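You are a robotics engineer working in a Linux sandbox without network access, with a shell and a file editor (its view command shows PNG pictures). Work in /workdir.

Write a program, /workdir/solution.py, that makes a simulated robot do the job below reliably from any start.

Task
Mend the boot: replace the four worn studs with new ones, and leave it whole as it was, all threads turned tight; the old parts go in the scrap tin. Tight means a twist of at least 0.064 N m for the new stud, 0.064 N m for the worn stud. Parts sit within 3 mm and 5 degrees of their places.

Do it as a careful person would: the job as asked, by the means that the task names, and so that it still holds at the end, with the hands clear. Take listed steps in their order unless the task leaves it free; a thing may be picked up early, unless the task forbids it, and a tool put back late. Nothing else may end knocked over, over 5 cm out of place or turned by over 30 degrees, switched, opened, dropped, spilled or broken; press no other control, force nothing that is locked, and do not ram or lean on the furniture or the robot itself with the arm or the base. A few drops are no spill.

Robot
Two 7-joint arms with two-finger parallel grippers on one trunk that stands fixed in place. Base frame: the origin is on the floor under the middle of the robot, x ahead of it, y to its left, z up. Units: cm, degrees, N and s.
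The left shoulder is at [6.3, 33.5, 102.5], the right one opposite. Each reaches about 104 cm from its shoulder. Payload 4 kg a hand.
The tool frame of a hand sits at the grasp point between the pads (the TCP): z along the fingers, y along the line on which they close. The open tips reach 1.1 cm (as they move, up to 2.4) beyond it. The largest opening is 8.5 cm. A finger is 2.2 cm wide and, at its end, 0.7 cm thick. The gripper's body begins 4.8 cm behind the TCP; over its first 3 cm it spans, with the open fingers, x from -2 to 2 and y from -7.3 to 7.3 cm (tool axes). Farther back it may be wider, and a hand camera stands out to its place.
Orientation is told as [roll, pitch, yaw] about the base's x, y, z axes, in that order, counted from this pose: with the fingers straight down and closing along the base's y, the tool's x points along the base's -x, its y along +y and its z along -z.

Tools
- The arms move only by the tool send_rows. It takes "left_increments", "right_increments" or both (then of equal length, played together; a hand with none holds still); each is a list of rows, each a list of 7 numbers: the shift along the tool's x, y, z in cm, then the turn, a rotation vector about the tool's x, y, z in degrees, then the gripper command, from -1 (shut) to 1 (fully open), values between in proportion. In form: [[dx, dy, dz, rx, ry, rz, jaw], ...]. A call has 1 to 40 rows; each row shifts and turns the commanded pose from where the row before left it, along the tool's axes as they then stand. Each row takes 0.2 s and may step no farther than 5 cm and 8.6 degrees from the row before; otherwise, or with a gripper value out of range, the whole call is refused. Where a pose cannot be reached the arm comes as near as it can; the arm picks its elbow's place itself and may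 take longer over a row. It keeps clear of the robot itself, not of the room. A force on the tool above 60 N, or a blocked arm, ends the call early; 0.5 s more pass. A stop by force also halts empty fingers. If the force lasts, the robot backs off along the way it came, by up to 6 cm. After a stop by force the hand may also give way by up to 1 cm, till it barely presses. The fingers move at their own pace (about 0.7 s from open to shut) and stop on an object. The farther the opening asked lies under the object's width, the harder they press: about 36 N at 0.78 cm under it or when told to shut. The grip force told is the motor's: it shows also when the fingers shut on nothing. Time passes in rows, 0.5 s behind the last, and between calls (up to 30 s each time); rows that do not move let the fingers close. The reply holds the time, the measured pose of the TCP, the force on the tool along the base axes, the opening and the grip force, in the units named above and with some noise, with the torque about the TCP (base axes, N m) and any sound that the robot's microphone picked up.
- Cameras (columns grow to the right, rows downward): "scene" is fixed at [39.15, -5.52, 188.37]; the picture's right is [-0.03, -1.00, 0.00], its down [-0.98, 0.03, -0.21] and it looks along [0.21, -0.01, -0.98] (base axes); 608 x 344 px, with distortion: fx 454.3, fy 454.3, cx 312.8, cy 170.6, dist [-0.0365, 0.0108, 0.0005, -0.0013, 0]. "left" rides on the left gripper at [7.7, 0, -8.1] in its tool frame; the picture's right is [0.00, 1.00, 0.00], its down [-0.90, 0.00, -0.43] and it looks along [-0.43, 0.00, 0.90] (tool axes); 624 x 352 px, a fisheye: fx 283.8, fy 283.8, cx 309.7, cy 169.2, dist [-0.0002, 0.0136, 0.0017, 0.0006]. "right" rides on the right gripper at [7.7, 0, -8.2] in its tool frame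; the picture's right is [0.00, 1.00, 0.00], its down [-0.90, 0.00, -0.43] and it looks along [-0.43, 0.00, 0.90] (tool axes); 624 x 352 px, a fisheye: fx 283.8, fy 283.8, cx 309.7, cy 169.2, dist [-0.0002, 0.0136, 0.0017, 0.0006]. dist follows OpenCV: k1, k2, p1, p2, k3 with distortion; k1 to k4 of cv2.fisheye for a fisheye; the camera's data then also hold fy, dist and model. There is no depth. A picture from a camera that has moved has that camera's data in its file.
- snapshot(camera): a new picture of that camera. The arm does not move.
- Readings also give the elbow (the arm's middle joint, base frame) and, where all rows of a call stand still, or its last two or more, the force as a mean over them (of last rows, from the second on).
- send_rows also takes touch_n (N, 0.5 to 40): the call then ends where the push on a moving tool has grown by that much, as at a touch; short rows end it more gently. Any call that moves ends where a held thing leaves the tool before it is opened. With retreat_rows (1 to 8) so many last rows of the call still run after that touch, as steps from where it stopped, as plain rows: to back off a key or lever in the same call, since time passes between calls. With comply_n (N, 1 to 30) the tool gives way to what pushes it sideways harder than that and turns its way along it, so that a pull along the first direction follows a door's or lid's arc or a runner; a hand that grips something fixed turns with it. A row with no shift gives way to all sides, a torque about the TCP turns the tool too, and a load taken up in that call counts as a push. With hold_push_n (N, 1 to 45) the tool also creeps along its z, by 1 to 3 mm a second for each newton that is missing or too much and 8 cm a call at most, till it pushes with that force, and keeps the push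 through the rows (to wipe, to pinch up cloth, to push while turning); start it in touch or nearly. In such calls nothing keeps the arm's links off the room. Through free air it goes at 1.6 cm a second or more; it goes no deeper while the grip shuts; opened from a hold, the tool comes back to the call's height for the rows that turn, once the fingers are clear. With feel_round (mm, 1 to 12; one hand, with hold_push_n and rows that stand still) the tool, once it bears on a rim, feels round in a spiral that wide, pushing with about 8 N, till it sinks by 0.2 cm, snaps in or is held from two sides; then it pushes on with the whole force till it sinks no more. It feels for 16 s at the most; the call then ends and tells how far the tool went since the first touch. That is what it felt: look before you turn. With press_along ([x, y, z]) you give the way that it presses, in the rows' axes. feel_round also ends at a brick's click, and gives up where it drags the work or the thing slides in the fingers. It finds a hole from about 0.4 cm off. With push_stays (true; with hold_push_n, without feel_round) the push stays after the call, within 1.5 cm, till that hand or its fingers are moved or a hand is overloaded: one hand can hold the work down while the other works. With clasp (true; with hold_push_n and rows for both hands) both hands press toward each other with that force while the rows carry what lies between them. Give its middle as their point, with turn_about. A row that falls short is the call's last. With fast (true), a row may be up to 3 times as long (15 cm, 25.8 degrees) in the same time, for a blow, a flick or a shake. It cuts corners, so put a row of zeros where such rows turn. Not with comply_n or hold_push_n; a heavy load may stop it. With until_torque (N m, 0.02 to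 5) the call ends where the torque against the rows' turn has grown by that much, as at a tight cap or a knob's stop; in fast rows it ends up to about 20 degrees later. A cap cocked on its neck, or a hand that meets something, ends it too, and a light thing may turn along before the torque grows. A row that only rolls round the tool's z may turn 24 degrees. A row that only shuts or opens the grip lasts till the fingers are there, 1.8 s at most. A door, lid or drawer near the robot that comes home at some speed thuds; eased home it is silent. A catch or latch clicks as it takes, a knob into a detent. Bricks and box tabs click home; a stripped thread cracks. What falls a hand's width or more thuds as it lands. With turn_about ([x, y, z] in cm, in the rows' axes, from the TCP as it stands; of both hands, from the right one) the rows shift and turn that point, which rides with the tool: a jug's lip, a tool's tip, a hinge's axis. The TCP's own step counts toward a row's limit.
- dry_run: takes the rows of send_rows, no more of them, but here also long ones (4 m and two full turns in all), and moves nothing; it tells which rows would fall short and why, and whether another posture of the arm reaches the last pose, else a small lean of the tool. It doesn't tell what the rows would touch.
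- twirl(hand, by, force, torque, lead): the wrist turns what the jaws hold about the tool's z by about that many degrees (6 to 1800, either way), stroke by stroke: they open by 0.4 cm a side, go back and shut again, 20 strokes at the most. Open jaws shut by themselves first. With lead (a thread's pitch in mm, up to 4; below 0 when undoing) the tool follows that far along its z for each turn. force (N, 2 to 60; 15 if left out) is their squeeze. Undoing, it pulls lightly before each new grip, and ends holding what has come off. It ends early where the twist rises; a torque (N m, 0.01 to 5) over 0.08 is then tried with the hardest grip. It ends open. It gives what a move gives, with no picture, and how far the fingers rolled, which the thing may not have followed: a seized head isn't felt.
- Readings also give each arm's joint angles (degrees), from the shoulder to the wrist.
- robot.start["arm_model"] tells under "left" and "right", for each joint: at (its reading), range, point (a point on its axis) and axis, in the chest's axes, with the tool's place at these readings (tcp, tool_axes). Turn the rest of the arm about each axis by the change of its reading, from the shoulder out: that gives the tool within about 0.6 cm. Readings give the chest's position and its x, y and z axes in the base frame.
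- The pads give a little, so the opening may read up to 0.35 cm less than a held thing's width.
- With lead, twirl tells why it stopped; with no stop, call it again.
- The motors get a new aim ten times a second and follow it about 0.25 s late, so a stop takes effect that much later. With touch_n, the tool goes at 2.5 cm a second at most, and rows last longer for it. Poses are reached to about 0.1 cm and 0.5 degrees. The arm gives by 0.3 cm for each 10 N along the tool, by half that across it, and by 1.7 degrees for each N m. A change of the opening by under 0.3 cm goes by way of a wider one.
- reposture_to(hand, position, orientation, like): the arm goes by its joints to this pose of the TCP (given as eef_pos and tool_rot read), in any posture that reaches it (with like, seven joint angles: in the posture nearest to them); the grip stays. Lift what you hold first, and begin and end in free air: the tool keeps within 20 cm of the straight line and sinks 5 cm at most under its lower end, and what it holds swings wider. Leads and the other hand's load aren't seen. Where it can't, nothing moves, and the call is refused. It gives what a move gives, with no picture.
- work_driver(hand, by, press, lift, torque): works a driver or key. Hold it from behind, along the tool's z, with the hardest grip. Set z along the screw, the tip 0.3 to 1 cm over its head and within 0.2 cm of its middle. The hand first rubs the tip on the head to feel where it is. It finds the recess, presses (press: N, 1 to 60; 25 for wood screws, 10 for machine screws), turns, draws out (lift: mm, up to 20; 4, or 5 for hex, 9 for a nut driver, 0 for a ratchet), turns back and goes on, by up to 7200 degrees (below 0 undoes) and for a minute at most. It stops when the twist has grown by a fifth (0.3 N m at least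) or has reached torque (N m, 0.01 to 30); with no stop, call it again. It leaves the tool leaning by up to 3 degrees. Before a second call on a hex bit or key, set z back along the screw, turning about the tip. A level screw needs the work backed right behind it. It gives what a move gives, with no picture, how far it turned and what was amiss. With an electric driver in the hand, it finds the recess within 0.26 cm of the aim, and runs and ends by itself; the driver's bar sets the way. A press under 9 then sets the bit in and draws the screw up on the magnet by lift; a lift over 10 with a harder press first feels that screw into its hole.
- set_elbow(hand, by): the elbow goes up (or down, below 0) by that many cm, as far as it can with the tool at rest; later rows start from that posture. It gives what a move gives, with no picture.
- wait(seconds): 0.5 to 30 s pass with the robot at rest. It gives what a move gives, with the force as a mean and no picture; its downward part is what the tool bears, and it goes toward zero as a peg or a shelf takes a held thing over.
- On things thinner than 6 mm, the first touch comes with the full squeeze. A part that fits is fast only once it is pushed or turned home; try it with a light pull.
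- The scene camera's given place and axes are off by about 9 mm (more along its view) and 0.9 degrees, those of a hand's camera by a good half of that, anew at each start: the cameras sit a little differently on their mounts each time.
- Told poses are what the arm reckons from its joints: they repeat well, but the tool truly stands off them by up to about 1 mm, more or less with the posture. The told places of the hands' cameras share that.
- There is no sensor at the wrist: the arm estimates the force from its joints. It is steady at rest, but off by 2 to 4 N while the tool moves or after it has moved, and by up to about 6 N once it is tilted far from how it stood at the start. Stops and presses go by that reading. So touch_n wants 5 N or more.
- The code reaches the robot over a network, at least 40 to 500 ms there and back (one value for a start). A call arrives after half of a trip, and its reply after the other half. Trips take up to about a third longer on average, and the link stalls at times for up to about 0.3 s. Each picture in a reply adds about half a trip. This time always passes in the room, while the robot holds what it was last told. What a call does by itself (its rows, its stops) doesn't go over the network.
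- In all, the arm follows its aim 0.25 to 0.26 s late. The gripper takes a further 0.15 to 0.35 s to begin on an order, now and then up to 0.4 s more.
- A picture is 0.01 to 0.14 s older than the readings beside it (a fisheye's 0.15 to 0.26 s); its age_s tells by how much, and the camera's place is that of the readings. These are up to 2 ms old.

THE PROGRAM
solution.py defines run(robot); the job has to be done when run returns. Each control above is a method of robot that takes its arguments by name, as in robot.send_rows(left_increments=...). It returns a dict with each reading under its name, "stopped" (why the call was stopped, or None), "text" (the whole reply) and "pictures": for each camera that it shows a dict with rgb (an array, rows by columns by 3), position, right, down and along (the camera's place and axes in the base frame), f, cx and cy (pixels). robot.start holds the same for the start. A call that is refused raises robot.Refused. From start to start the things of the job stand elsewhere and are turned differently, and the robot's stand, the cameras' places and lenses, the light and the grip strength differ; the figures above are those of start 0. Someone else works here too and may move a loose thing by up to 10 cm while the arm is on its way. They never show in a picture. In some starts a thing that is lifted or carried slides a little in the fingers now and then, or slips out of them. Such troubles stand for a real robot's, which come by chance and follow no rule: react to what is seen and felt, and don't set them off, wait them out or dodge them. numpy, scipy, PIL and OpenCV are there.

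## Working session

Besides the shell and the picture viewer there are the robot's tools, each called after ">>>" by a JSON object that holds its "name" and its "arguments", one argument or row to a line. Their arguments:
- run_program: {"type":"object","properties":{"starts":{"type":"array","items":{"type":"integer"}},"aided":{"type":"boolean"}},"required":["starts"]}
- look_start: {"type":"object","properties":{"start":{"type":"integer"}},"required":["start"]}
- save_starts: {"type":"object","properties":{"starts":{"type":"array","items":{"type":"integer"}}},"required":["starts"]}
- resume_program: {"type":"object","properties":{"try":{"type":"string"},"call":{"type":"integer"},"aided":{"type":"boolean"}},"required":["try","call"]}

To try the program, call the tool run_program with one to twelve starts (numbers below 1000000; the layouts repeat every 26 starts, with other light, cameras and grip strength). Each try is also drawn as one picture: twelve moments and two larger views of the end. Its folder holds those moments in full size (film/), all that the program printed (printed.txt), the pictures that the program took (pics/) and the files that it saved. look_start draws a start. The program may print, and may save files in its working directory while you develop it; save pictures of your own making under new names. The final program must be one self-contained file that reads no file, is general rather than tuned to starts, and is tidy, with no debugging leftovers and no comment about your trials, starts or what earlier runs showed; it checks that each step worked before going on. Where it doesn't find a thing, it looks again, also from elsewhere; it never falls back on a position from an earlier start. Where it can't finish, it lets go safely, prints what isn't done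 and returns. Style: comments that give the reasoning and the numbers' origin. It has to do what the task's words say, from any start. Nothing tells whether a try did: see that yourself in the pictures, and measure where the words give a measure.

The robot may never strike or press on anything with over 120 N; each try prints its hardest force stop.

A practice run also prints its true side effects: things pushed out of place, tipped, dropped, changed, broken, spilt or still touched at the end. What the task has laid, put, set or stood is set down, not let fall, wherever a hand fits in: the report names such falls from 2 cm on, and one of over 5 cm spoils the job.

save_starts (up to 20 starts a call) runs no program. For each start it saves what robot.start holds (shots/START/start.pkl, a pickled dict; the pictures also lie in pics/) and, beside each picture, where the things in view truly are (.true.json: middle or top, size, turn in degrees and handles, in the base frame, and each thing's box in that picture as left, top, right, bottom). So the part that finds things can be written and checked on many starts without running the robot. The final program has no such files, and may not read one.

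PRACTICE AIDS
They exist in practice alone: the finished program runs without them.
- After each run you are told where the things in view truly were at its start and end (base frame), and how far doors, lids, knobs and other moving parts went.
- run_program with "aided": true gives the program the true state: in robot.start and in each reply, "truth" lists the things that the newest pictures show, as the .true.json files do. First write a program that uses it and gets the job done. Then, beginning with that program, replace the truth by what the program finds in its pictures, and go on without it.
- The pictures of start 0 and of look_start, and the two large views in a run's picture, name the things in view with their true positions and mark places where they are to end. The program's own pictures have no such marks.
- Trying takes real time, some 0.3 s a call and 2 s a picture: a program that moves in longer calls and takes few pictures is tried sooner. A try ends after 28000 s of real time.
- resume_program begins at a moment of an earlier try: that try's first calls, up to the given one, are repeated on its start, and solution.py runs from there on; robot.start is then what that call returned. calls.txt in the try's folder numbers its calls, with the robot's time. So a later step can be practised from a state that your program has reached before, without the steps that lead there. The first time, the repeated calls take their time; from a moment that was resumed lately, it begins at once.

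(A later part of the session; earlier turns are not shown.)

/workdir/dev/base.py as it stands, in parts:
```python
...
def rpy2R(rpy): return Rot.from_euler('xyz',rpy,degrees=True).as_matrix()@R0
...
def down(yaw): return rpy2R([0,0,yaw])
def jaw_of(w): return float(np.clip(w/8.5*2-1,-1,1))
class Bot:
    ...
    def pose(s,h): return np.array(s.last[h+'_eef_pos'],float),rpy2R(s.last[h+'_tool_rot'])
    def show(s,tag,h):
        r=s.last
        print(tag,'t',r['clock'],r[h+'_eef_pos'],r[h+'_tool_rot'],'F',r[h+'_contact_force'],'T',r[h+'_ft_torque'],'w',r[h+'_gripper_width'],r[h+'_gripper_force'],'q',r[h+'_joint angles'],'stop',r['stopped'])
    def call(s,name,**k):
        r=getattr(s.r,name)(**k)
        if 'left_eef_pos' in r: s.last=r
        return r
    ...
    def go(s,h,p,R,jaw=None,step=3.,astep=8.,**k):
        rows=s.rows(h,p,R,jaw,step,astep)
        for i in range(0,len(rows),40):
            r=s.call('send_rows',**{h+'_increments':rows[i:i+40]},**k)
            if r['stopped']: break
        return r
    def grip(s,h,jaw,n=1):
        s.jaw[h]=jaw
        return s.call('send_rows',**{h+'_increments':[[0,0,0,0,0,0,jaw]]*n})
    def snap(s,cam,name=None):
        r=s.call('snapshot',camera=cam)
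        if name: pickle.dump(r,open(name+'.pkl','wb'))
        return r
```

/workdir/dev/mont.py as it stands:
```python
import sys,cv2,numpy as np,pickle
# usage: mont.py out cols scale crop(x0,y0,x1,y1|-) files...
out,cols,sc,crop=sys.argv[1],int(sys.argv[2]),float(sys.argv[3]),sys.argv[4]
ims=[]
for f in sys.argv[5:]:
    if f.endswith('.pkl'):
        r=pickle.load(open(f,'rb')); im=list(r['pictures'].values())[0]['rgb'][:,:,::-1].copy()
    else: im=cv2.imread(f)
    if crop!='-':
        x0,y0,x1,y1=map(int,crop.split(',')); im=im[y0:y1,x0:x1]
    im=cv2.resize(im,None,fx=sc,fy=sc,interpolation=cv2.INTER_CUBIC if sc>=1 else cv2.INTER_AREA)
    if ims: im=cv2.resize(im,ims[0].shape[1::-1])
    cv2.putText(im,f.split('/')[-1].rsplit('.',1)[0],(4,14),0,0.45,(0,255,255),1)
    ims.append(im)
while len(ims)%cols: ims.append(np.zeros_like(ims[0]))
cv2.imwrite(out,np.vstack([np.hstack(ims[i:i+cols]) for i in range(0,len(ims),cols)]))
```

View /workdir/view/a.png

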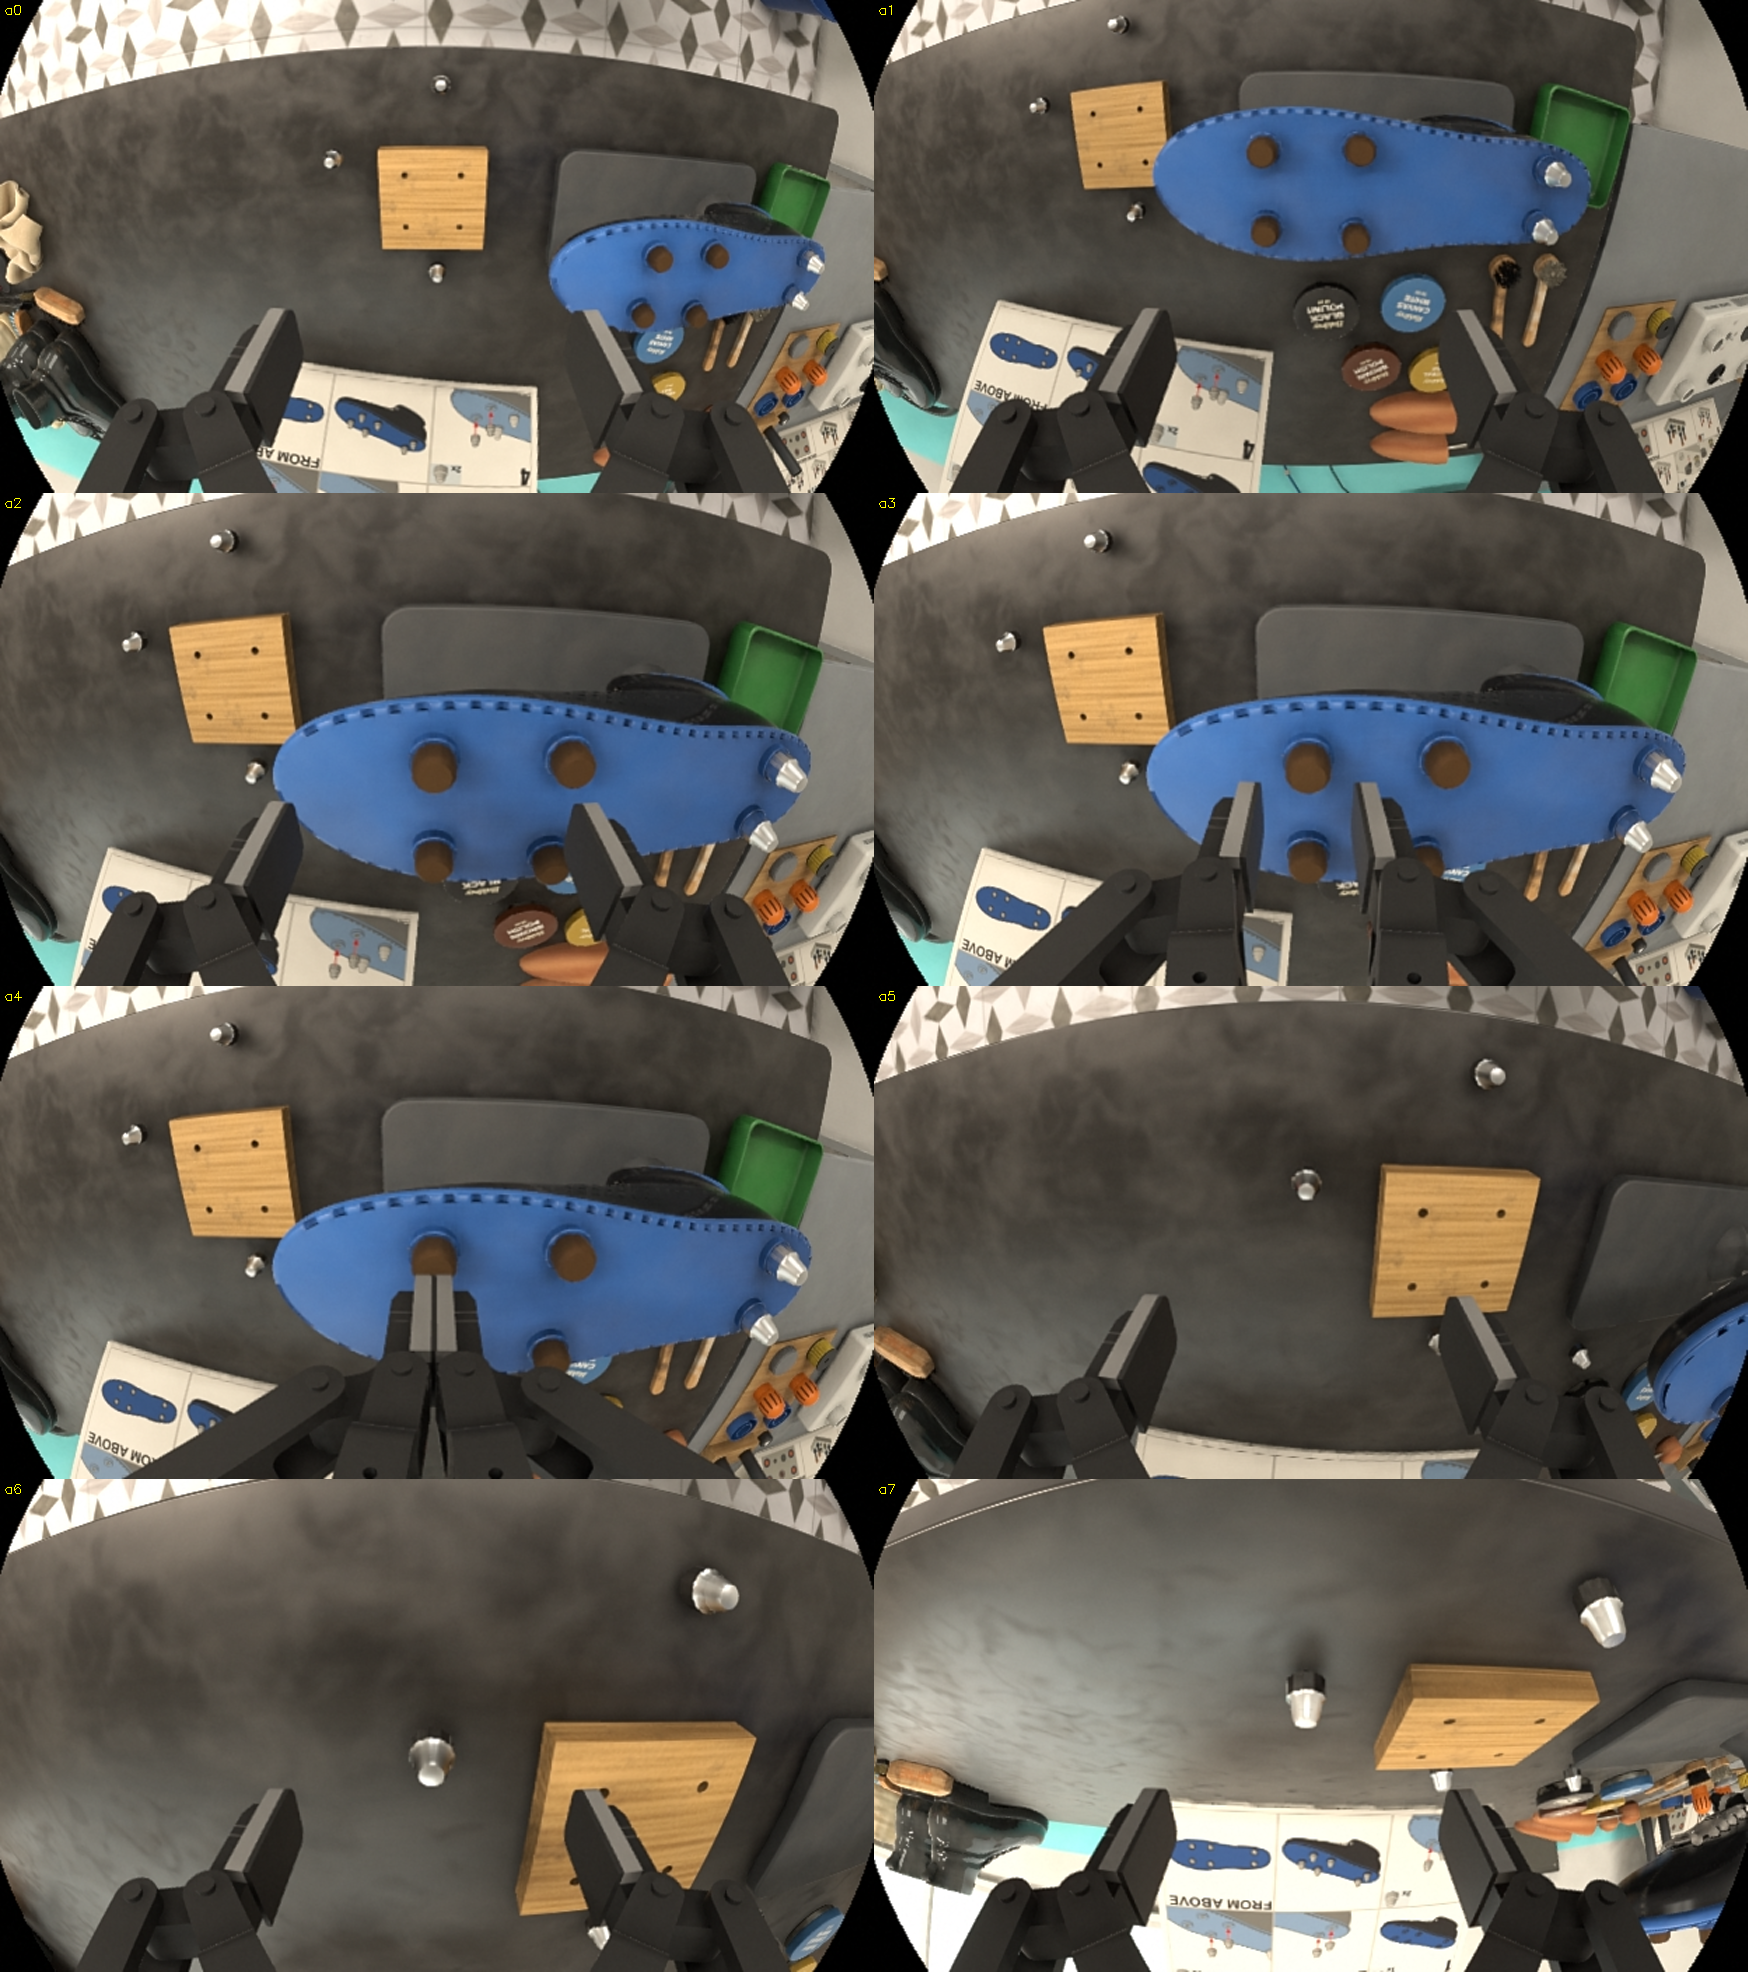

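```bash
cd /workdir; python3 - <<'E'
import pickle,cv2,numpy as np
def c(f,x,y,s=35,g=0.6):
    im=pickle.load(open(f'runs/004_start0/{f}.pkl','rb'))['pictures']['right']['rgb'][:,:,::-1]
    im=(255*(im/255.)**g).astype(np.uint8)
    return cv2.resize(im[y-s:y+s,x-s:x+s],None,fx=7,fy=7,interpolation=cv2.INTER_CUBIC)
cv2.imwrite('view/a.png',np.vstack([np.hstack([c('a7',308,160),c('a7',520,95),c('a6',308,200)]),np.hstack([c('a2',310,195),c('a2',408,192),c('a2',560,200)])]))
E
```

```text
(no output)
```

View /workdir/view/a.png

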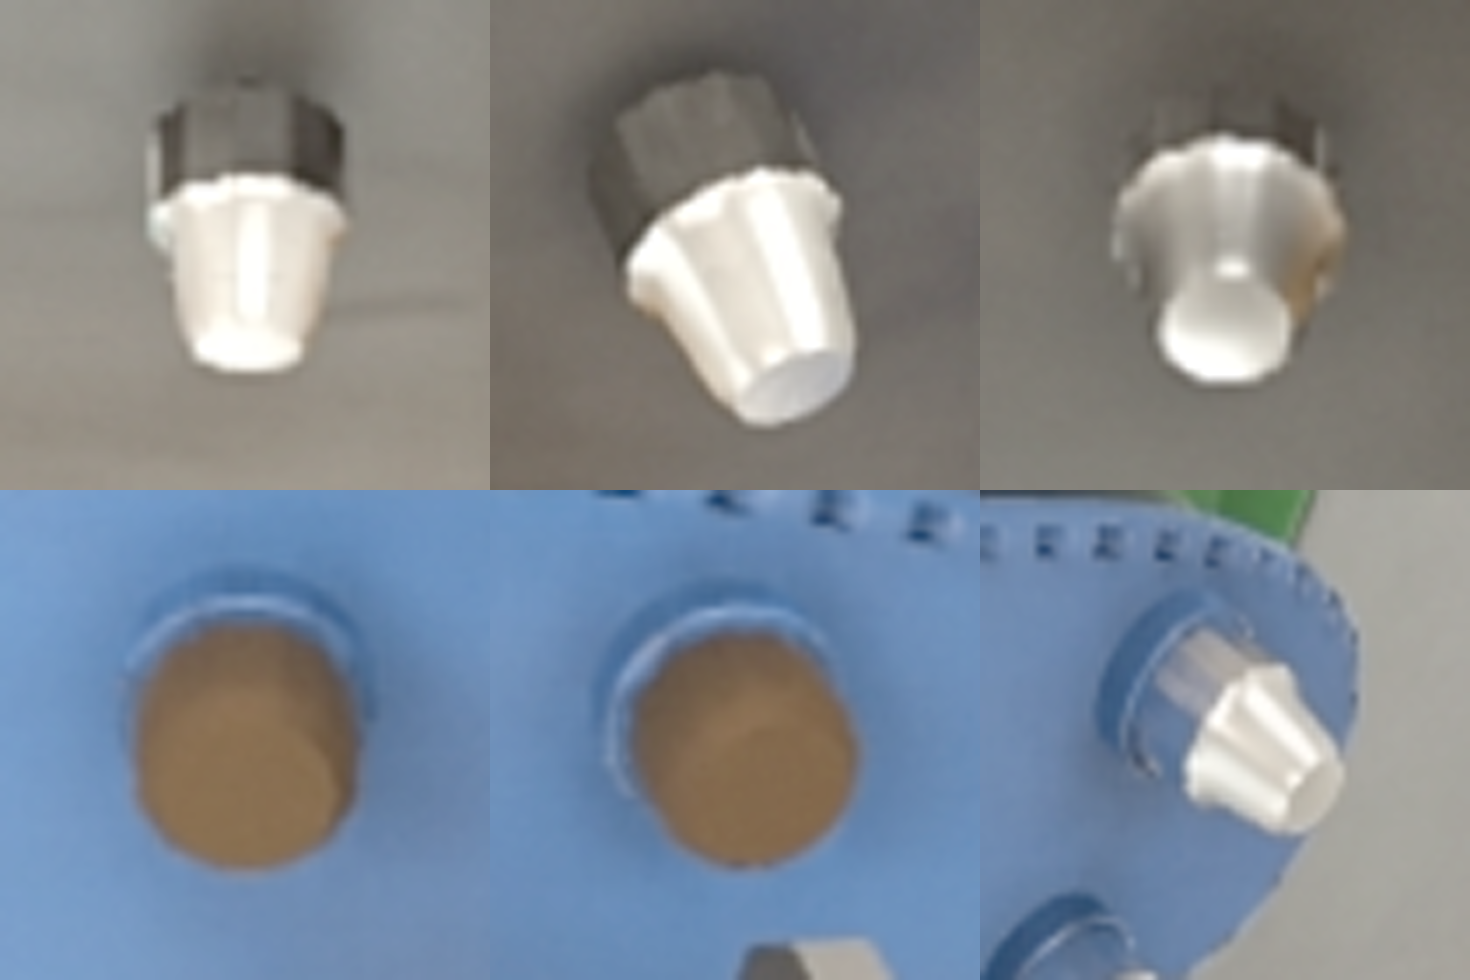

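```bash
cd /workdir; cat > dev/e2.py <<'E'
def tr(r,name=None):
    for t in r.get('truth',[]):
        if 'stud' in t['name'][-4:]: print('    ',t['name'],t['centre'],t['yaw'],t['tilt'],t['foot_top_z'])
def extra(r):
    print('   ',[l for l in r['text'].split('\n') if not l.startswith(('left_','right_','chest','clock'))])
def run(robot):
    b=Bot(robot); h='right'
    b.go(h,[52,-40,95],down(0),jaw=jaw_of(1.8))
    b.go(h,[52,-40,79],down(0)); b.show('pre',h)
    r=b.go(h,[52,-40,76],down(0),step=0.15,touch_n=5); b.show('touch',h); extra(r)
    r=b.call('wait',seconds=0.5); b.show('wait',h)
    b.go(h,[52,-40,100],down(0),jaw=jaw_of(3.2))
    b.go(h,[59.3,-3.7,100],down(0))
    b.go(h,[59.3,-3.7,95],down(0));b.show('pre',h)
    b.go(h,[59.3,-3.7,93.25],down(0),step=0.5);b.show('pre',h); b.snap(h,'b0')
    r=b.grip(h,-1); b.show('grip',h); extra(r); tr(b.snap(h,'b1'))
    for i in range(6):
        r=b.call('twirl',hand=h,by=-360,force=30,lead=-1.0); b.show('twirl',h); extra(r); tr(b.snap(h,'c%d'%i))
        if r[h+'_gripper_force']>3: break
    b.jaw[h]=-1
    p,R=b.pose(h)
    b.go(h,p+[0,0,3],R); b.show('lift',h); tr(b.snap(h,'b2'))
    b.go(h,[59.3,-3.7,98],down(0)); b.show('lift',h); tr(b.snap(h,'b3'))
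E
cat dev/base.py dev/e2.py > solution.py
```

```text
(no output)
```

>>> {"name": "run_program", "arguments": {
  "starts": [0],
  "aided": true
}}

```text
start 0: the program ran to its end; ended at 250 s after 27 calls; force stops 0; side effects: stud worn2 is still touched; picture: runs/005_start0/film.png
truly, at the start (base frame, cm): new stud middle [56.2, -29.8, 76.3], turned 22.0 degrees; new stud middle [72.4, -4.1, 76.3], turned 47.0 degrees; new stud middle [68.7, -19.5, 76.3], turned -29.0 degrees; new stud middle [49.2, -19.3, 76.3], turned -147.0 degrees; new stud middle [60.0, 15.0, 91.4], turned -90.0 degrees; new stud middle [64.0, 15.0, 91.4], turned -90.0 degrees; worn stud middle [59.2, 1.9, 91.0], turned -90.0 degrees; worn stud middle [64.8, 1.9, 91.0], turned -90.0 degrees; worn stud middle [59.3, -3.7, 91.0], turned -90.0 degrees; worn stud middle [64.3, -3.7, 91.0], turned -90.0 degrees; scrap tin top [60.7, 28.2, 75.4], turned -96.0 degrees; rugby boot middle [61.9, 4.2, 85.9], turned -90.0 degrees; stud block middle [60.5, -20.0, 75.9], turned -90.0 degrees
truly, at the end (base frame, cm): new stud middle [56.2, -29.8, 76.3], turned 22.0 degrees; new stud middle [68.7, -19.5, 76.3], turned -29.0 degrees; new stud middle [49.2, -19.3, 76.3], turned -147.0 degrees; new stud middle [59.7, 14.9, 91.4], turned -89.0 degrees; new stud middle [63.7, 15.0, 91.4], turned -89.0 degrees; worn stud middle [59.1, 1.8, 91.0], turned -89.0 degrees; worn stud middle [64.7, 1.9, 91.0], turned -89.0 degrees; worn stud middle [59.2, -3.7, 95.3], turned -92.0 degrees; worn stud middle [64.2, -3.7, 91.0], turned -89.0 degrees; scrap tin top [60.7, 28.2, 75.4], turned -96.0 degrees; rugby boot middle [61.8, 4.2, 85.9], turned -89.0 degrees; iron boot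 jack middle [62.0, 6.0, 82.0], turned -90.0 degrees; stud block middle [60.5, -20.0, 75.9], turned -90.0 degrees; black polish lid middle [81.0, 1.0, 76.4], turned -80.0 degrees; canvas white lid middle [80.0, 11.0, 76.4], turned -105.0 degrees; brown polish lid middle [90.0, 7.0, 76.4], turned -60.0 degrees
0.0, 92.7]
     worn stud [59.1, 1.9, 91.0] -90.0 0 [90.1, 91.8]
     worn stud [64.7, 1.9, 91.0] -90.0 0 [90.1, 91.8]
     worn stud [59.2, -3.7, 91.4] -92.0 0 [90.6, 92.2]
     worn stud [64.2, -3.7, 91.0] -90.0 0 [90.2, 91.8]
twirl t 246.6 [59.2, -3.75, 94.56] [0.0, -1.4, -0.2] F [-0.4, 0.5, -1.3] T [-0.14, -0.12, -0.06] w 1.77 36.0 q [14.4, 48.8, -35.4, 57.6, 27.3, 79.5, 135.5] stop it has come off its thread and is still held
    ['fingers rolled: -360.0', 'strokes: 3', 'stopped: it has come off its thread and is still held']
     new stud [56.2, -29.8, 76.3] 22.0 0 [75.0, 77.6]
     new stud [72.4, -4.1, 76.3] 47.0 0 [75.0, 77.6]
     new stud [68.7, -19.5, 76.3] -29.0 0 [75.0, 77.6]
     new stud [49.2, -19.3, 76.3] -147.0 0 [75.0, 77.6]
     new stud [59.7, 14.9, 91.4] -89.0 0 [90.0, 92.7]
     new stud [63.7, 15.0, 91.4] -89.0 0 [90.0, 92.7]
     worn stud [59.1, 1.8, 91.0] -89.0 0 [90.1, 91.8]
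     worn stud [64.7, 1.9, 91.0] -89.0 0 [90.1, 91.8]
     worn stud [59.2, -3.8, 92.0] -92.0 2 [91.1, 92.9]
     worn stud [64.2, -3.7, 91.0] -89.0 0 [90.2, 91.8]
lift t 248.1 [59.24, -3.76, 97.61] [0.0, -1.4, -0.2] F [-0.8, 1.2, -2.6] T [-0.17, -0.34, -0.03] w 1.77 35.8 q [15.0, 47.8, -35.7, 53.7, 26.7, 84.0, 136.5] stop None
     new stud [56.2, -29.8, 76.3] 22.0 0 [75.0, 77.6]
     new stud [72.4, -4.1, 76.3] 47.0 0 [75.0, 77.6]
     new stud [68.7, -19.5, 76.3] -29.0 0 [75.0, 77.6]
     new stud [49.2, -19.3, 76.3] -147.0 0 [75.0, 77.6]
     new stud [59.7, 14.9, 91.4] -89.0 0 [90.0, 92.7]
     new stud [63.7, 15.0, 91.4] -89.0 0 [90.0, 92.7]
     worn stud [59.1, 1.8, 91.0] -89.0 0 [90.1, 91.8]
     worn stud [64.7, 1.9, 91.0] -89.0 0 [90.1, 91.8]
     worn stud [59.3, -3.7, 95.0] -92.0 2 [94.2, 95.9]
     worn stud [64.2, -3.7, 91.0] -89.0 0 [90.2, 91.8]
lift t 249.5 [59.27, -3.69, 97.93] [0.0, -0.1, 0.3] F [-0.8, 0.2, -2.6] T [-0.03, -0.18, -0.02] w 1.77 35.9 q [15.3, 48.8, -35.9, 51.0, 26.3, 86.5, 137.9] stop None
     new stud [56.2, -29.8, 76.3] 22.0 0 [75.0, 77.6]
     new stud [72.4, -4.1, 76.3] 47.0 0 [75.0, 77.6]
     new stud [68.7, -19.5, 76.3] -29.0 0 [75.0, 77.6]
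     new stud [49.2, -19.3, 76.3] -147.0 0 [75.0, 77.6]
     new stud [59.7, 14.9, 91.4] -89.0 0 [90.0, 92.7]
     new stud [63.7, 15.0, 91.4] -89.0 0 [90.0, 92.7]
     worn stud [59.1, 1.8, 91.0] -89.0 0 [90.1, 91.8]
     worn stud [64.7, 1.9, 91.0] -89.0 0 [90.1, 91.8]
     worn stud [59.2, -3.7, 95.3] -92.0 1 [94.5, 96.2]
     worn stud [64.2, -3.7, 91.0] -89.0 0 [90.2, 91.8]
```

```bash
cd /workdir; grep -v "new stud" runs/005_start0/printed.txt | grep -v -E "worn stud \[(64|59.1, 1|59.2, 1)" | cut -c1-260; python3 dev/mont.py view/a.png 4 2 200,120,420,300 runs/005_start0/b0.pkl runs/005_start0/b1.pkl runs/005_start0/c?.pkl runs/005_start0/b[23].pkl
```

```text
pre t 4.9 [51.97, -39.95, 79.0] [-0.1, 0.2, 0.2] F [-0.4, 0.8, -0.5] T [-0.17, -0.03, -0.02] w 1.84 0.0 q [-29.0, 45.2, -32.1, 100.7, 33.0, 44.0, 160.2] stop None
touch t 8.6 [52.0, -40.0, 77.4] [-0.1, 0.0, -0.4] F [-1.6, -0.5, 0.0] T [0.19, -0.19, 0.04] w 1.84 0.0 q [-28.3, 46.6, -30.8, 101.3, 34.2, 41.7, 158.7] stop stopped in row 14 (right hand): the force on the tool changed by as much as was asked; the commanded po
    ["right joints allow a turn about the tool's z of: [360.0, -40.0]", "stopped in row 14 (right hand): the force on the tool changed by as much as was asked; the commanded pose now lies on the row's line, as far along as the tool got"]
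wait t 9.8 [52.02, -40.0, 77.4] [-0.2, 0.0, -0.4] F [-1.2, -0.1, -0.3] T [0.14, -0.17, 0.04] w 1.84 0.1 q [-28.3, 46.6, -30.8, 101.3, 34.3, 41.7, 158.7] stop None
pre t 16.8 [59.37, -3.74, 95.06] [0.3, 0.0, 0.0] F [-0.8, -0.3, 0.9] T [-0.07, 0.06, 0.05] w 3.25 0.0 q [13.9, 50.1, -37.3, 54.8, 27.8, 82.4, 136.1] stop None
pre t 18.3 [59.3, -3.7, 93.21] [0.2, 0.0, 0.1] F [-0.1, -0.5, 0.2] T [-0.04, 0.09, -0.14] w 3.25 0.0 q [13.7, 50.9, -37.1, 56.9, 28.2, 79.9, 135.6] stop None
grip t 20.1 [59.24, -3.65, 93.24] [-0.1, -0.1, 0.1] F [0.1, -0.9, -0.1] T [0.05, -0.02, -0.14] w 1.77 35.5 q [14.0, 50.9, -36.9, 56.8, 28.4, 80.0, 135.3] stop None
    ["right joints allow a turn about the tool's z of: [350.0, -50.0]"]
     worn stud [59.2, 2.0, 91.0] -90.0 0 [90.1, 91.8]
     worn stud [59.3, -3.6, 91.0] -90.0 0 [90.2, 91.8]
twirl t 57.9 [59.15, -3.67, 93.33] [-0.6, 0.3, -0.3] F [-0.6, 2.0, 0.1] T [-0.32, 0.0, 0.02] w 2.6 0.1 q [14.6, 50.9, -36.0, 56.2, 27.7, 80.9, 135.3] stop None
    ['fingers rolled: -360.0', 'strokes: 3']
     worn stud [59.0, 1.9, 91.0] -90.0 0 [90.1, 91.8]
     worn stud [59.1, -3.7, 91.1] -91.0 0 [90.2, 91.9]
twirl t 96.3 [59.12, -3.68, 93.52] [-0.7, -0.1, -0.7] F [-2.4, 0.8, 0.0] T [-0.16, -0.26, -0.13] w 2.6 0.0 q [14.9, 50.3, -35.2, 56.5, 27.3, 80.5, 135.1] stop None
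    ['fingers rolled: -360.0', 'strokes: 3']
     worn stud [59.0, 1.9, 91.0] -90.0 0 [90.1, 91.8]
     worn stud [59.1, -3.7, 91.2] -92.0 0 [90.3, 92.0]
twirl t 134.1 [59.12, -3.63, 93.58] [-0.4, 0.0, -0.5] F [0.2, 0.7, 1.0] T [-0.24, 0.08, 0.09] w 2.6 0.1 q [14.8, 50.3, -35.2, 56.5, 27.1, 80.4, 135.4] stop None
    ['fingers rolled: -360.0', 'strokes: 3']
     worn stud [59.0, 2.0, 91.0] -90.0 0 [90.1, 91.8]
     worn stud [59.1, -3.6, 91.2] -91.0 0 [90.4, 92.1]
twirl t 172.1 [59.09, -3.65, 93.75] [-0.6, -0.2, -0.4] F [-0.4, 0.1, 0.8] T [-0.06, -0.04, -0.08] w 2.6 0.0 q [15.0, 50.1, -35.0, 56.6, 27.1, 80.4, 135.4] stop None
    ['fingers rolled: -360.0', 'strokes: 3']
     worn stud [59.0, 1.9, 91.0] -90.0 0 [90.1, 91.8]
     worn stud [59.1, -3.7, 91.3] -91.0 0 [90.5, 92.2]
twirl t 210.7 [59.22, -3.75, 93.88] [-0.4, -1.0, -0.2] F [-1.0, -0.3, 0.3] T [-0.18, 0.03, 0.03] w 2.6 0.1 q [14.7, 49.5, -35.0, 57.5, 27.3, 79.4, 135.4] stop None
    ['fingers rolled: -360.0', 'strokes: 3']
     worn stud [59.2, -3.7, 91.4] -92.0 0 [90.6, 92.2]
twirl t 246.6 [59.2, -3.75, 94.56] [0.0, -1.4, -0.2] F [-0.4, 0.5, -1.3] T [-0.14, -0.12, -0.06] w 1.77 36.0 q [14.4, 48.8, -35.4, 57.6, 27.3, 79.5, 135.5] stop it has come off its thread and is still held
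    ['fingers rolled: -360.0', 'strokes: 3', 'stopped: it has come off its thread and is still held']
     worn stud [59.2, -3.8, 92.0] -92.0 2 [91.1, 92.9]
lift t 248.1 [59.24, -3.76, 97.61] [0.0, -1.4, -0.2] F [-0.8, 1.2, -2.6] T [-0.17, -0.34, -0.03] w 1.77 35.8 q [15.0, 47.8, -35.7, 53.7, 26.7, 84.0, 136.5] stop None
     worn stud [59.3, -3.7, 95.0] -92.0 2 [94.2, 95.9]
lift t 249.5 [59.27, -3.69, 97.93] [0.0, -0.1, 0.3] F [-0.8, 0.2, -2.6] T [-0.03, -0.18, -0.02] w 1.77 35.9 q [15.3, 48.8, -35.9, 51.0, 26.3, 86.5, 137.9] stop None
     worn stud [59.2, -3.7, 95.3] -92.0 1 [94.5, 96.2]
```

View /workdir/view/a.png

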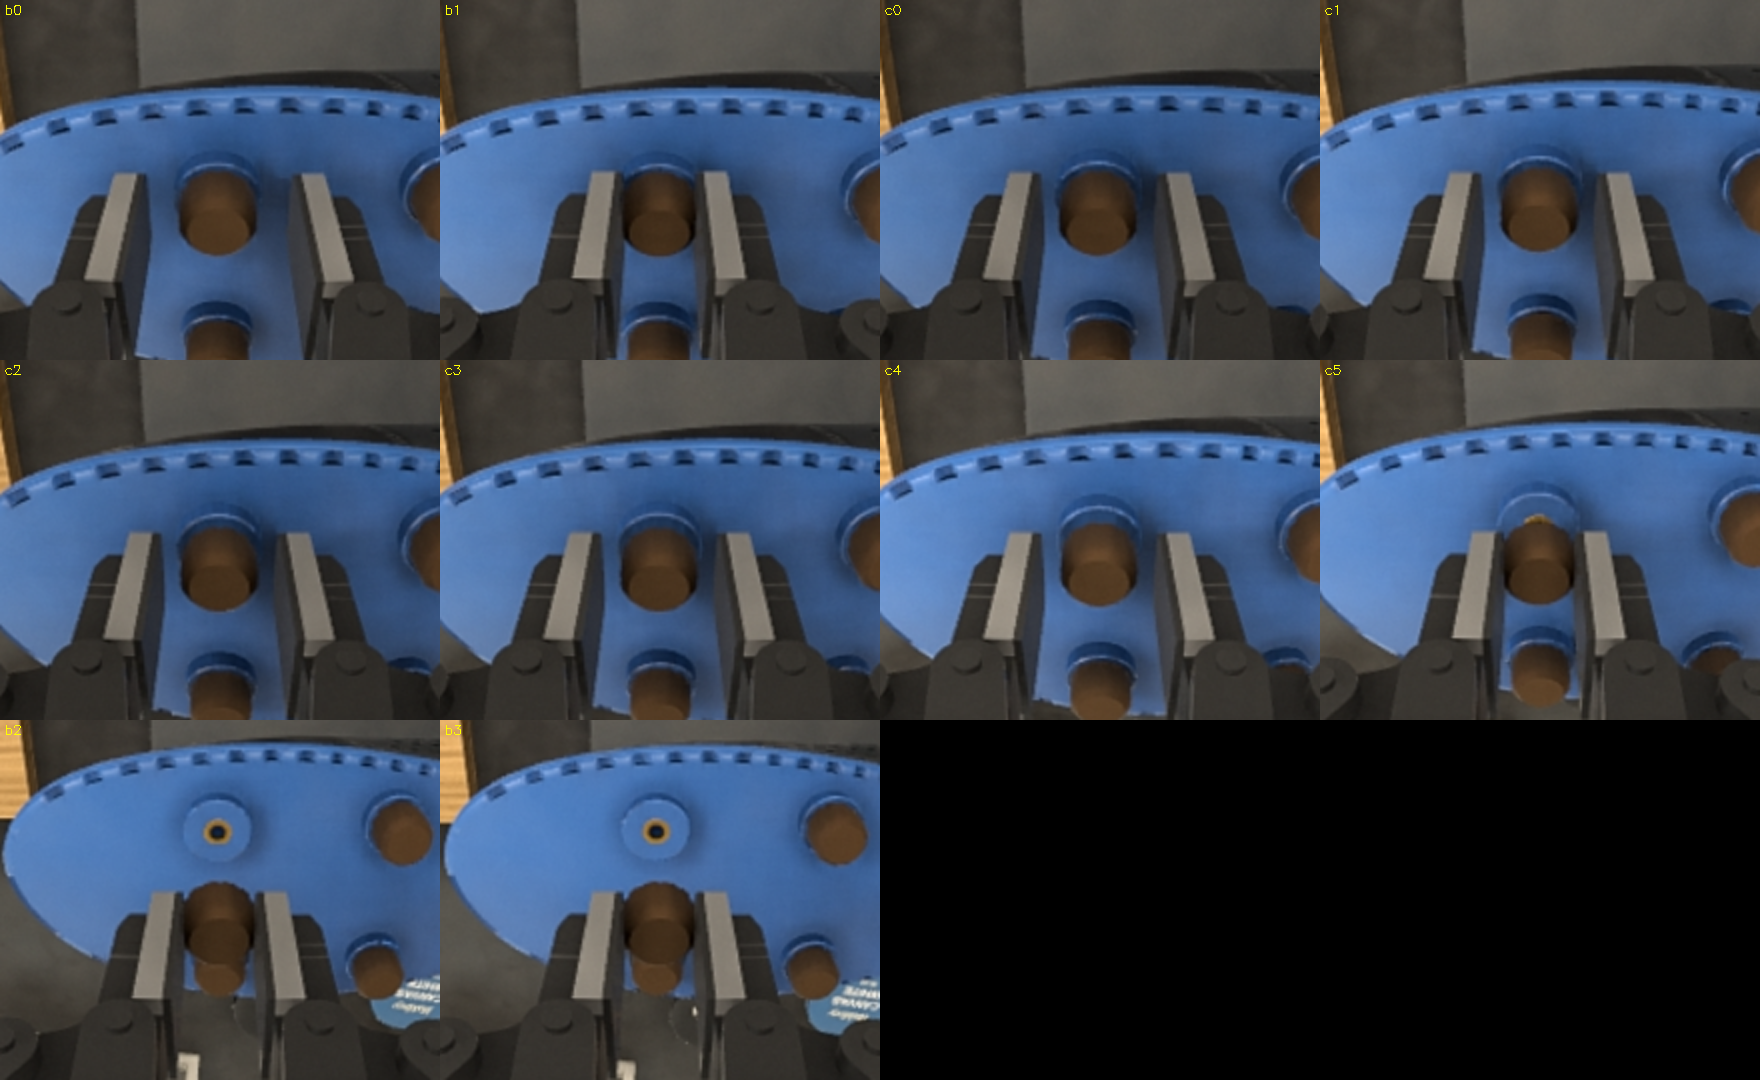

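```bash
cd /workdir; python3 - <<'E'
import pickle,cv2,numpy as np,sys
sys.path.insert(0,'dev')
from base import *
ims=[]
for s in range(12):
    d=pickle.load(open(f'shots/{s}/start.pkl','rb'))
    for h in ['left','right']:
        p=d['pictures'][h]
        R=rpy2R(d[h+'_tool_rot']); t=np.array(d[h+'_eef_pos'])
        print(s,h,np.round(R.T@(p['position']-t),2),np.round(R.T@p['along'],3),np.round(R.T@p['right'],3),p['f'],p['cx'],p['cy'],p['dist'])
        im=p['rgb'][200:352,60:560,::-1].copy()
        im=(255*(im/255.)**0.7).astype(np.uint8)
        for x in (198,215,405,425): cv2.circle(im,(x-60,22),1,(0,0,255),-1)
        ims.append(im)
cv2.imwrite('view/a.png',np.vstack([np.hstack(ims[i:i+3]) for i in range(0,24,3)]))
E
```

```text
0 left [ 7.73  0.04 -8.11] [-0.43  -0.     0.903] [0.001 1.    0.001] 283.8 309.7 169.2 [-0.0002  0.0136  0.0017  0.0006]
0 right [ 7.56  0.03 -8.18] [-0.429 -0.     0.903] [0.001 1.    0.001] 283.8 309.7 169.2 [-0.0002  0.0136  0.0017  0.0006]
1 left [ 7.71 -0.08 -8.11] [-0.431  0.     0.903] [-0.002  1.    -0.001] 283.8 309.7 169.2 [-0.0002  0.0136  0.0017  0.0006]
1 right [ 7.73  0.13 -8.23] [-0.431  0.     0.902] [-0.  1. -0.] 283.8 309.7 169.2 [-0.0002  0.0136  0.0017  0.0006]
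2 left [ 7.74  0.05 -8.06] [-0.43  -0.001  0.903] [0.    1.    0.001] 283.8 309.7 169.2 [-0.0002  0.0136  0.0017  0.0006]
2 right [ 7.57 -0.03 -8.22] [-0.429 -0.001  0.903] [-0.001  1.     0.   ] 283.8 309.7 169.2 [-0.0002  0.0136  0.0017  0.0006]
3 left [ 7.71 -0.04 -8.14] [-0.43  -0.     0.903] [-0.  1.  0.] 283.8 309.7 169.2 [-0.0002  0.0136  0.0017  0.0006]
3 right [ 7.67  0.08 -8.2 ] [-0.429 -0.     0.903] [0.    1.    0.001] 283.8 309.7 169.2 [-0.0002  0.0136  0.0017  0.0006]
4 left [ 7.73 -0.   -8.11] [-0.432 -0.001  0.902] [-0.     1.     0.001] 283.8 309.7 169.2 [-0.0002  0.0136  0.0017  0.0006]
4 right [ 7.65  0.07 -8.19] [-0.431 -0.     0.902] [0.001 1.    0.001] 283.8 309.7 169.2 [-0.0002  0.0136  0.0017  0.0006]
5 left [ 7.68  0.05 -8.11] [-0.431 -0.001  0.902] [0.001 1.    0.001] 283.8 309.7 169.2 [-0.0002  0.0136  0.0017  0.0006]
5 right [ 7.71 -0.1  -8.17] [-0.432 -0.     0.902] [0.002 1.    0.001] 283.8 309.7 169.2 [-0.0002  0.0136  0.0017  0.0006]
6 left [ 7.72  0.06 -8.14] [-0.43  -0.001  0.903] [-0.     1.     0.002] 283.8 309.7 169.2 [-0.0002  0.0136  0.0017  0.0006]
6 right [ 7.55 -0.03 -8.2 ] [-0.43  -0.001  0.903] [0.    1.    0.001] 283.8 309.7 169.2 [-0.0002  0.0136  0.0017  0.0006]
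7 left [ 7.64  0.02 -8.12] [-0.43  -0.001  0.903] [-0.     1.     0.001] 283.8 309.7 169.2 [-0.0002  0.0136  0.0017  0.0006]
7 right [ 7.7  -0.08 -8.19] [-0.431 -0.001  0.903] [-0.001  1.     0.001] 283.8 309.7 169.2 [-0.0002  0.0136  0.0017  0.0006]
8 left [ 7.78  0.04 -8.07] [-0.43  -0.001  0.903] [-0.001  1.     0.001] 283.8 309.7 169.2 [-0.0002  0.0136  0.0017  0.0006]
8 right [ 7.62 -0.07 -8.21] [-0.43  -0.001  0.903] [-0.001  1.     0.   ] 283.8 309.7 169.2 [-0.0002  0.0136  0.0017  0.0006]
9 left [ 7.63  0.03 -8.15] [-0.429 -0.001  0.903] [-0.     1.     0.001] 283.8 309.7 169.2 [-0.0002  0.0136  0.0017  0.0006]
9 right [ 7.73 -0.12 -8.21] [-0.43  -0.001  0.903] [0.002 1.    0.001] 283.8 309.7 169.2 [-0.0002  0.0136  0.0017  0.0006]
10 left [ 7.68  0.02 -8.12] [-0.431 -0.     0.902] [-0.001  1.    -0.   ] 283.8 309.7 169.2 [-0.0002  0.0136  0.0017  0.0006]
10 right [ 7.56 -0.12 -8.  ] [-0.431 -0.     0.902] [-0.001  1.    -0.   ] 283.8 309.7 169.2 [-0.0002  0.0136  0.0017  0.0006]
11 left [ 7.72  0.01 -8.13] [-0.43   0.001  0.903] [ 0.001  1.    -0.001] 283.8 309.7 169.2 [-0.0002  0.0136  0.0017  0.0006]
11 right [ 7.59  0.04 -8.21] [-0.43   0.     0.903] [-0.  1. -0.] 283.8 309.7 169.2 [-0.0002  0.0136  0.0017  0.0006]
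```

View /workdir/view/a.png

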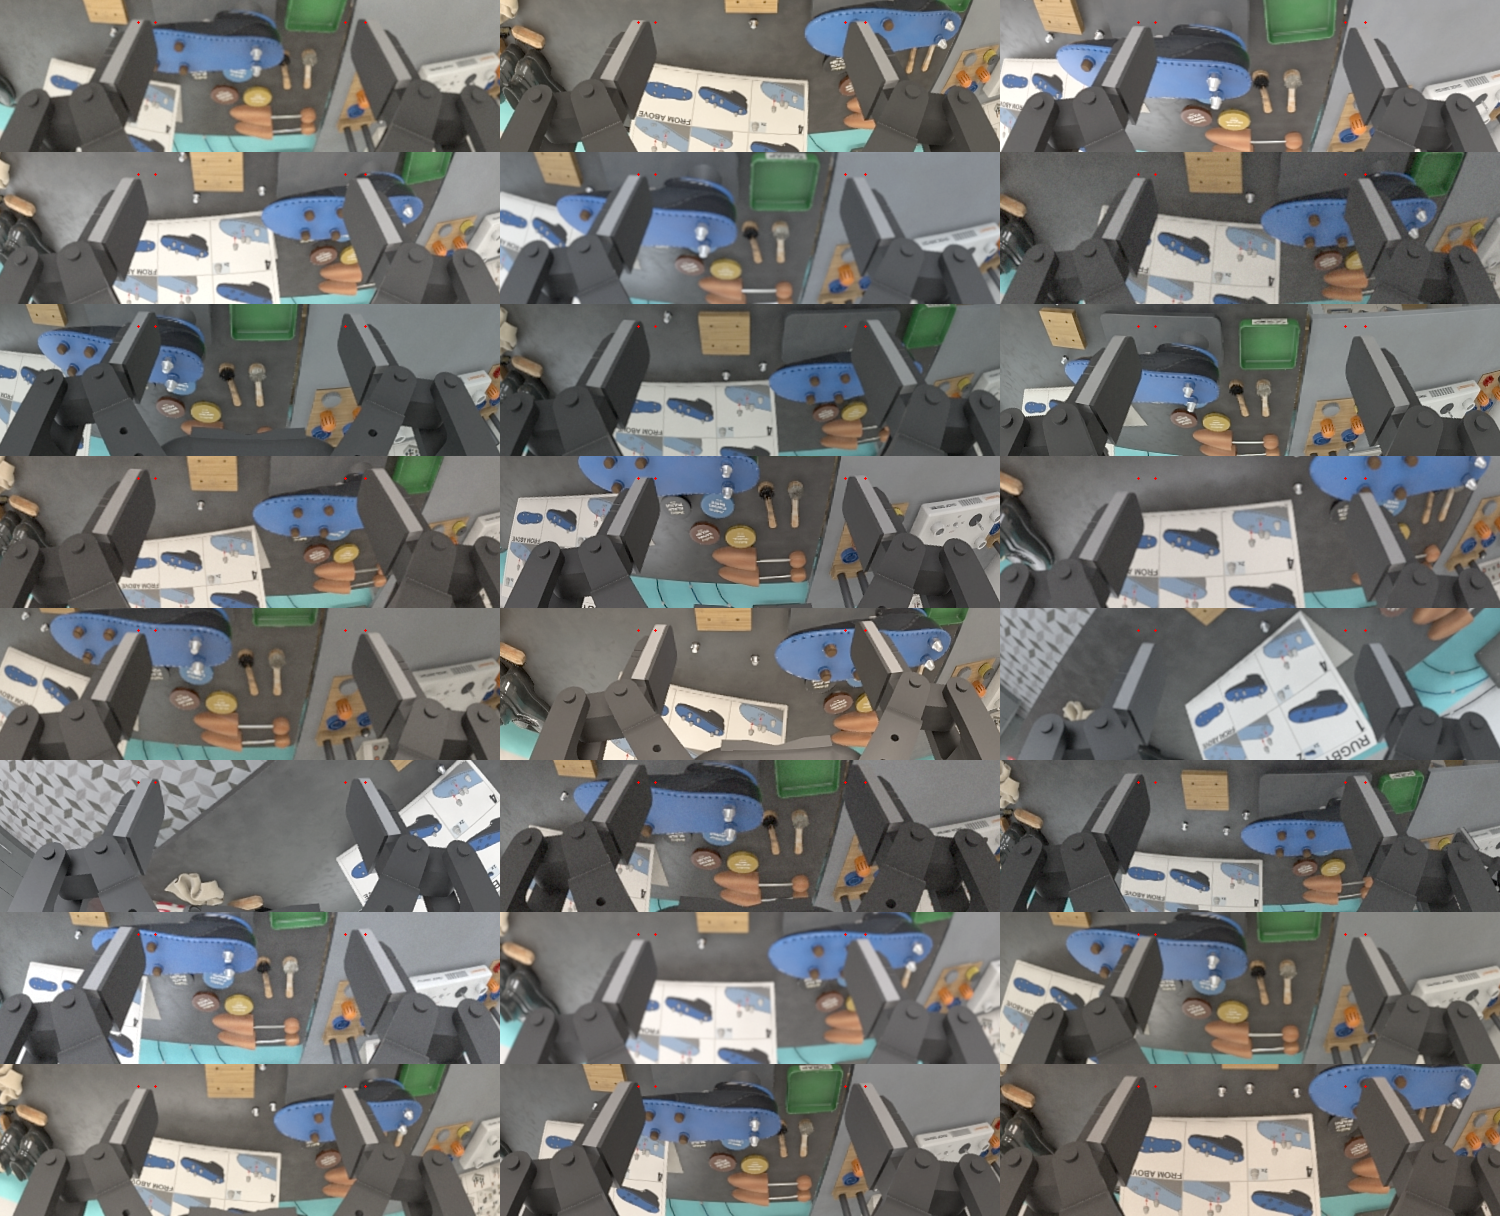

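```bash
cd /workdir; python3 - <<'E'
import pickle,cv2,numpy as np,sys,glob
sys.path.insert(0,'dev')
from base import *
for f in sorted(glob.glob('runs/00[45]*/*.pkl')):
    d=pickle.load(open(f,'rb')); h='right'
    p=d['pictures'][h]
    R=rpy2R(d[h+'_tool_rot']); t=np.array(d[h+'_eef_pos'])
    print(f[-6:],t,d[h+'_tool_rot'],np.round(R.T@(p['position']-t),2),np.round(R.T@p['along'],4),np.round(R.T@p['right'],4),p['age_s'])
E
cat runs/005_start0/calls.txt | tail -8
cat > dev/e3.py <<'E'
def tr(r,near=None):
    for t in r.get('truth',[]):
        if 'stud' in t['name'][-4:] and (near is None or np.linalg.norm(np.array(t['centre'][:2])-near[:2])<3): print('    ',t['name'],t['centre'],t['yaw'],t['tilt'],t['foot_top_z'])
        if 'rugby' in t['name']: print('    boot',t['centre'],t['yaw'],t['tilt'])
def extra(r):
    print('   ',[l for l in r['text'].split('\n') if not l.startswith(('left_','right_','chest','clock','right j','left j'))])
def run(robot):
    b=Bot(robot); h='right'; b.jaw[h]=-1
    b.go(h,[59.3,-3.7,102],down(0))
    b.go(h,[60.7,28,100],rpy2R([15,-10,0])); b.show('tin',h); b.snap(h,'d0')
    b.go(h,[60.7,28,78.8],rpy2R([15,-10,0])); r=b.snap(h,'d1'); b.show('tin',h); tr(r,np.array([60.7,28]))
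    b.grip(h,jaw_of(3.2)); r=b.snap(h,'d2'); tr(r,np.array([60.7,28]))
    b.go(h,[60.7,28,100],rpy2R([15,-10,0])); r=b.snap(h,'d3'); tr(r,np.array([60.7,28]))
    S=np.array([56.2,-29.8,0])
    b.go(h,S+[0,0,100],down(0))
    b.go(h,S+[0,0,82],down(0)); b.show('above',h); b.snap(h,'d4')
    b.go(h,S+[0,0,78.0],down(0),step=0.7); b.show('at',h); b.snap(h,'d5')
    r=b.grip(h,-1); b.show('grip',h); extra(r); tr(b.snap(h,'d6'),S)
    b.go(h,S+[0,0,98],down(0)); tr(b.snap(h,'d7'),S)
    H=np.array([59.2,-3.7,0])
    b.go(h,H+[0,0,98],down(0)); b.show('over',h); tr(b.snap(h,'d8'),H)
    b.go(h,H+[0,0,95],down(0),step=0.7); b.show('over',h); tr(b.snap(h,'d9'),H)
    b.go(h,H+[0,0,94.0],down(0),step=0.7); b.show('over',h); tr(b.snap(h,'e0'),H)
    r=b.go(h,H+[0,0,93],down(0),step=0.05,touch_n=5); b.show('touch',h); extra(r); tr(b.snap(h,'e1'),H)
    r=b.call('wait',seconds=0.5); b.show('wait',h)
    for i in range(8):
        r=b.call('twirl',hand=h,by=360,force=15,lead=0.8); b.show('twirl',h); extra(r); tr(b.snap(h,'f%d'%i),H)
        if r['stopped']: break
E
cat dev/base.py dev/e3.py > solution.py
```

```text
20 210.7 s twirl
21 211.0 s snapshot
22 246.6 s twirl
23 246.9 s snapshot
24 248.1 s send_rows
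25 248.4 s snapshot
26 249.5 s send_rows
27 249.8 s snapshot
Traceback (most recent call last):
  File "<stdin>", line 7, in <module>
KeyError: 'right_tool_rot'
```

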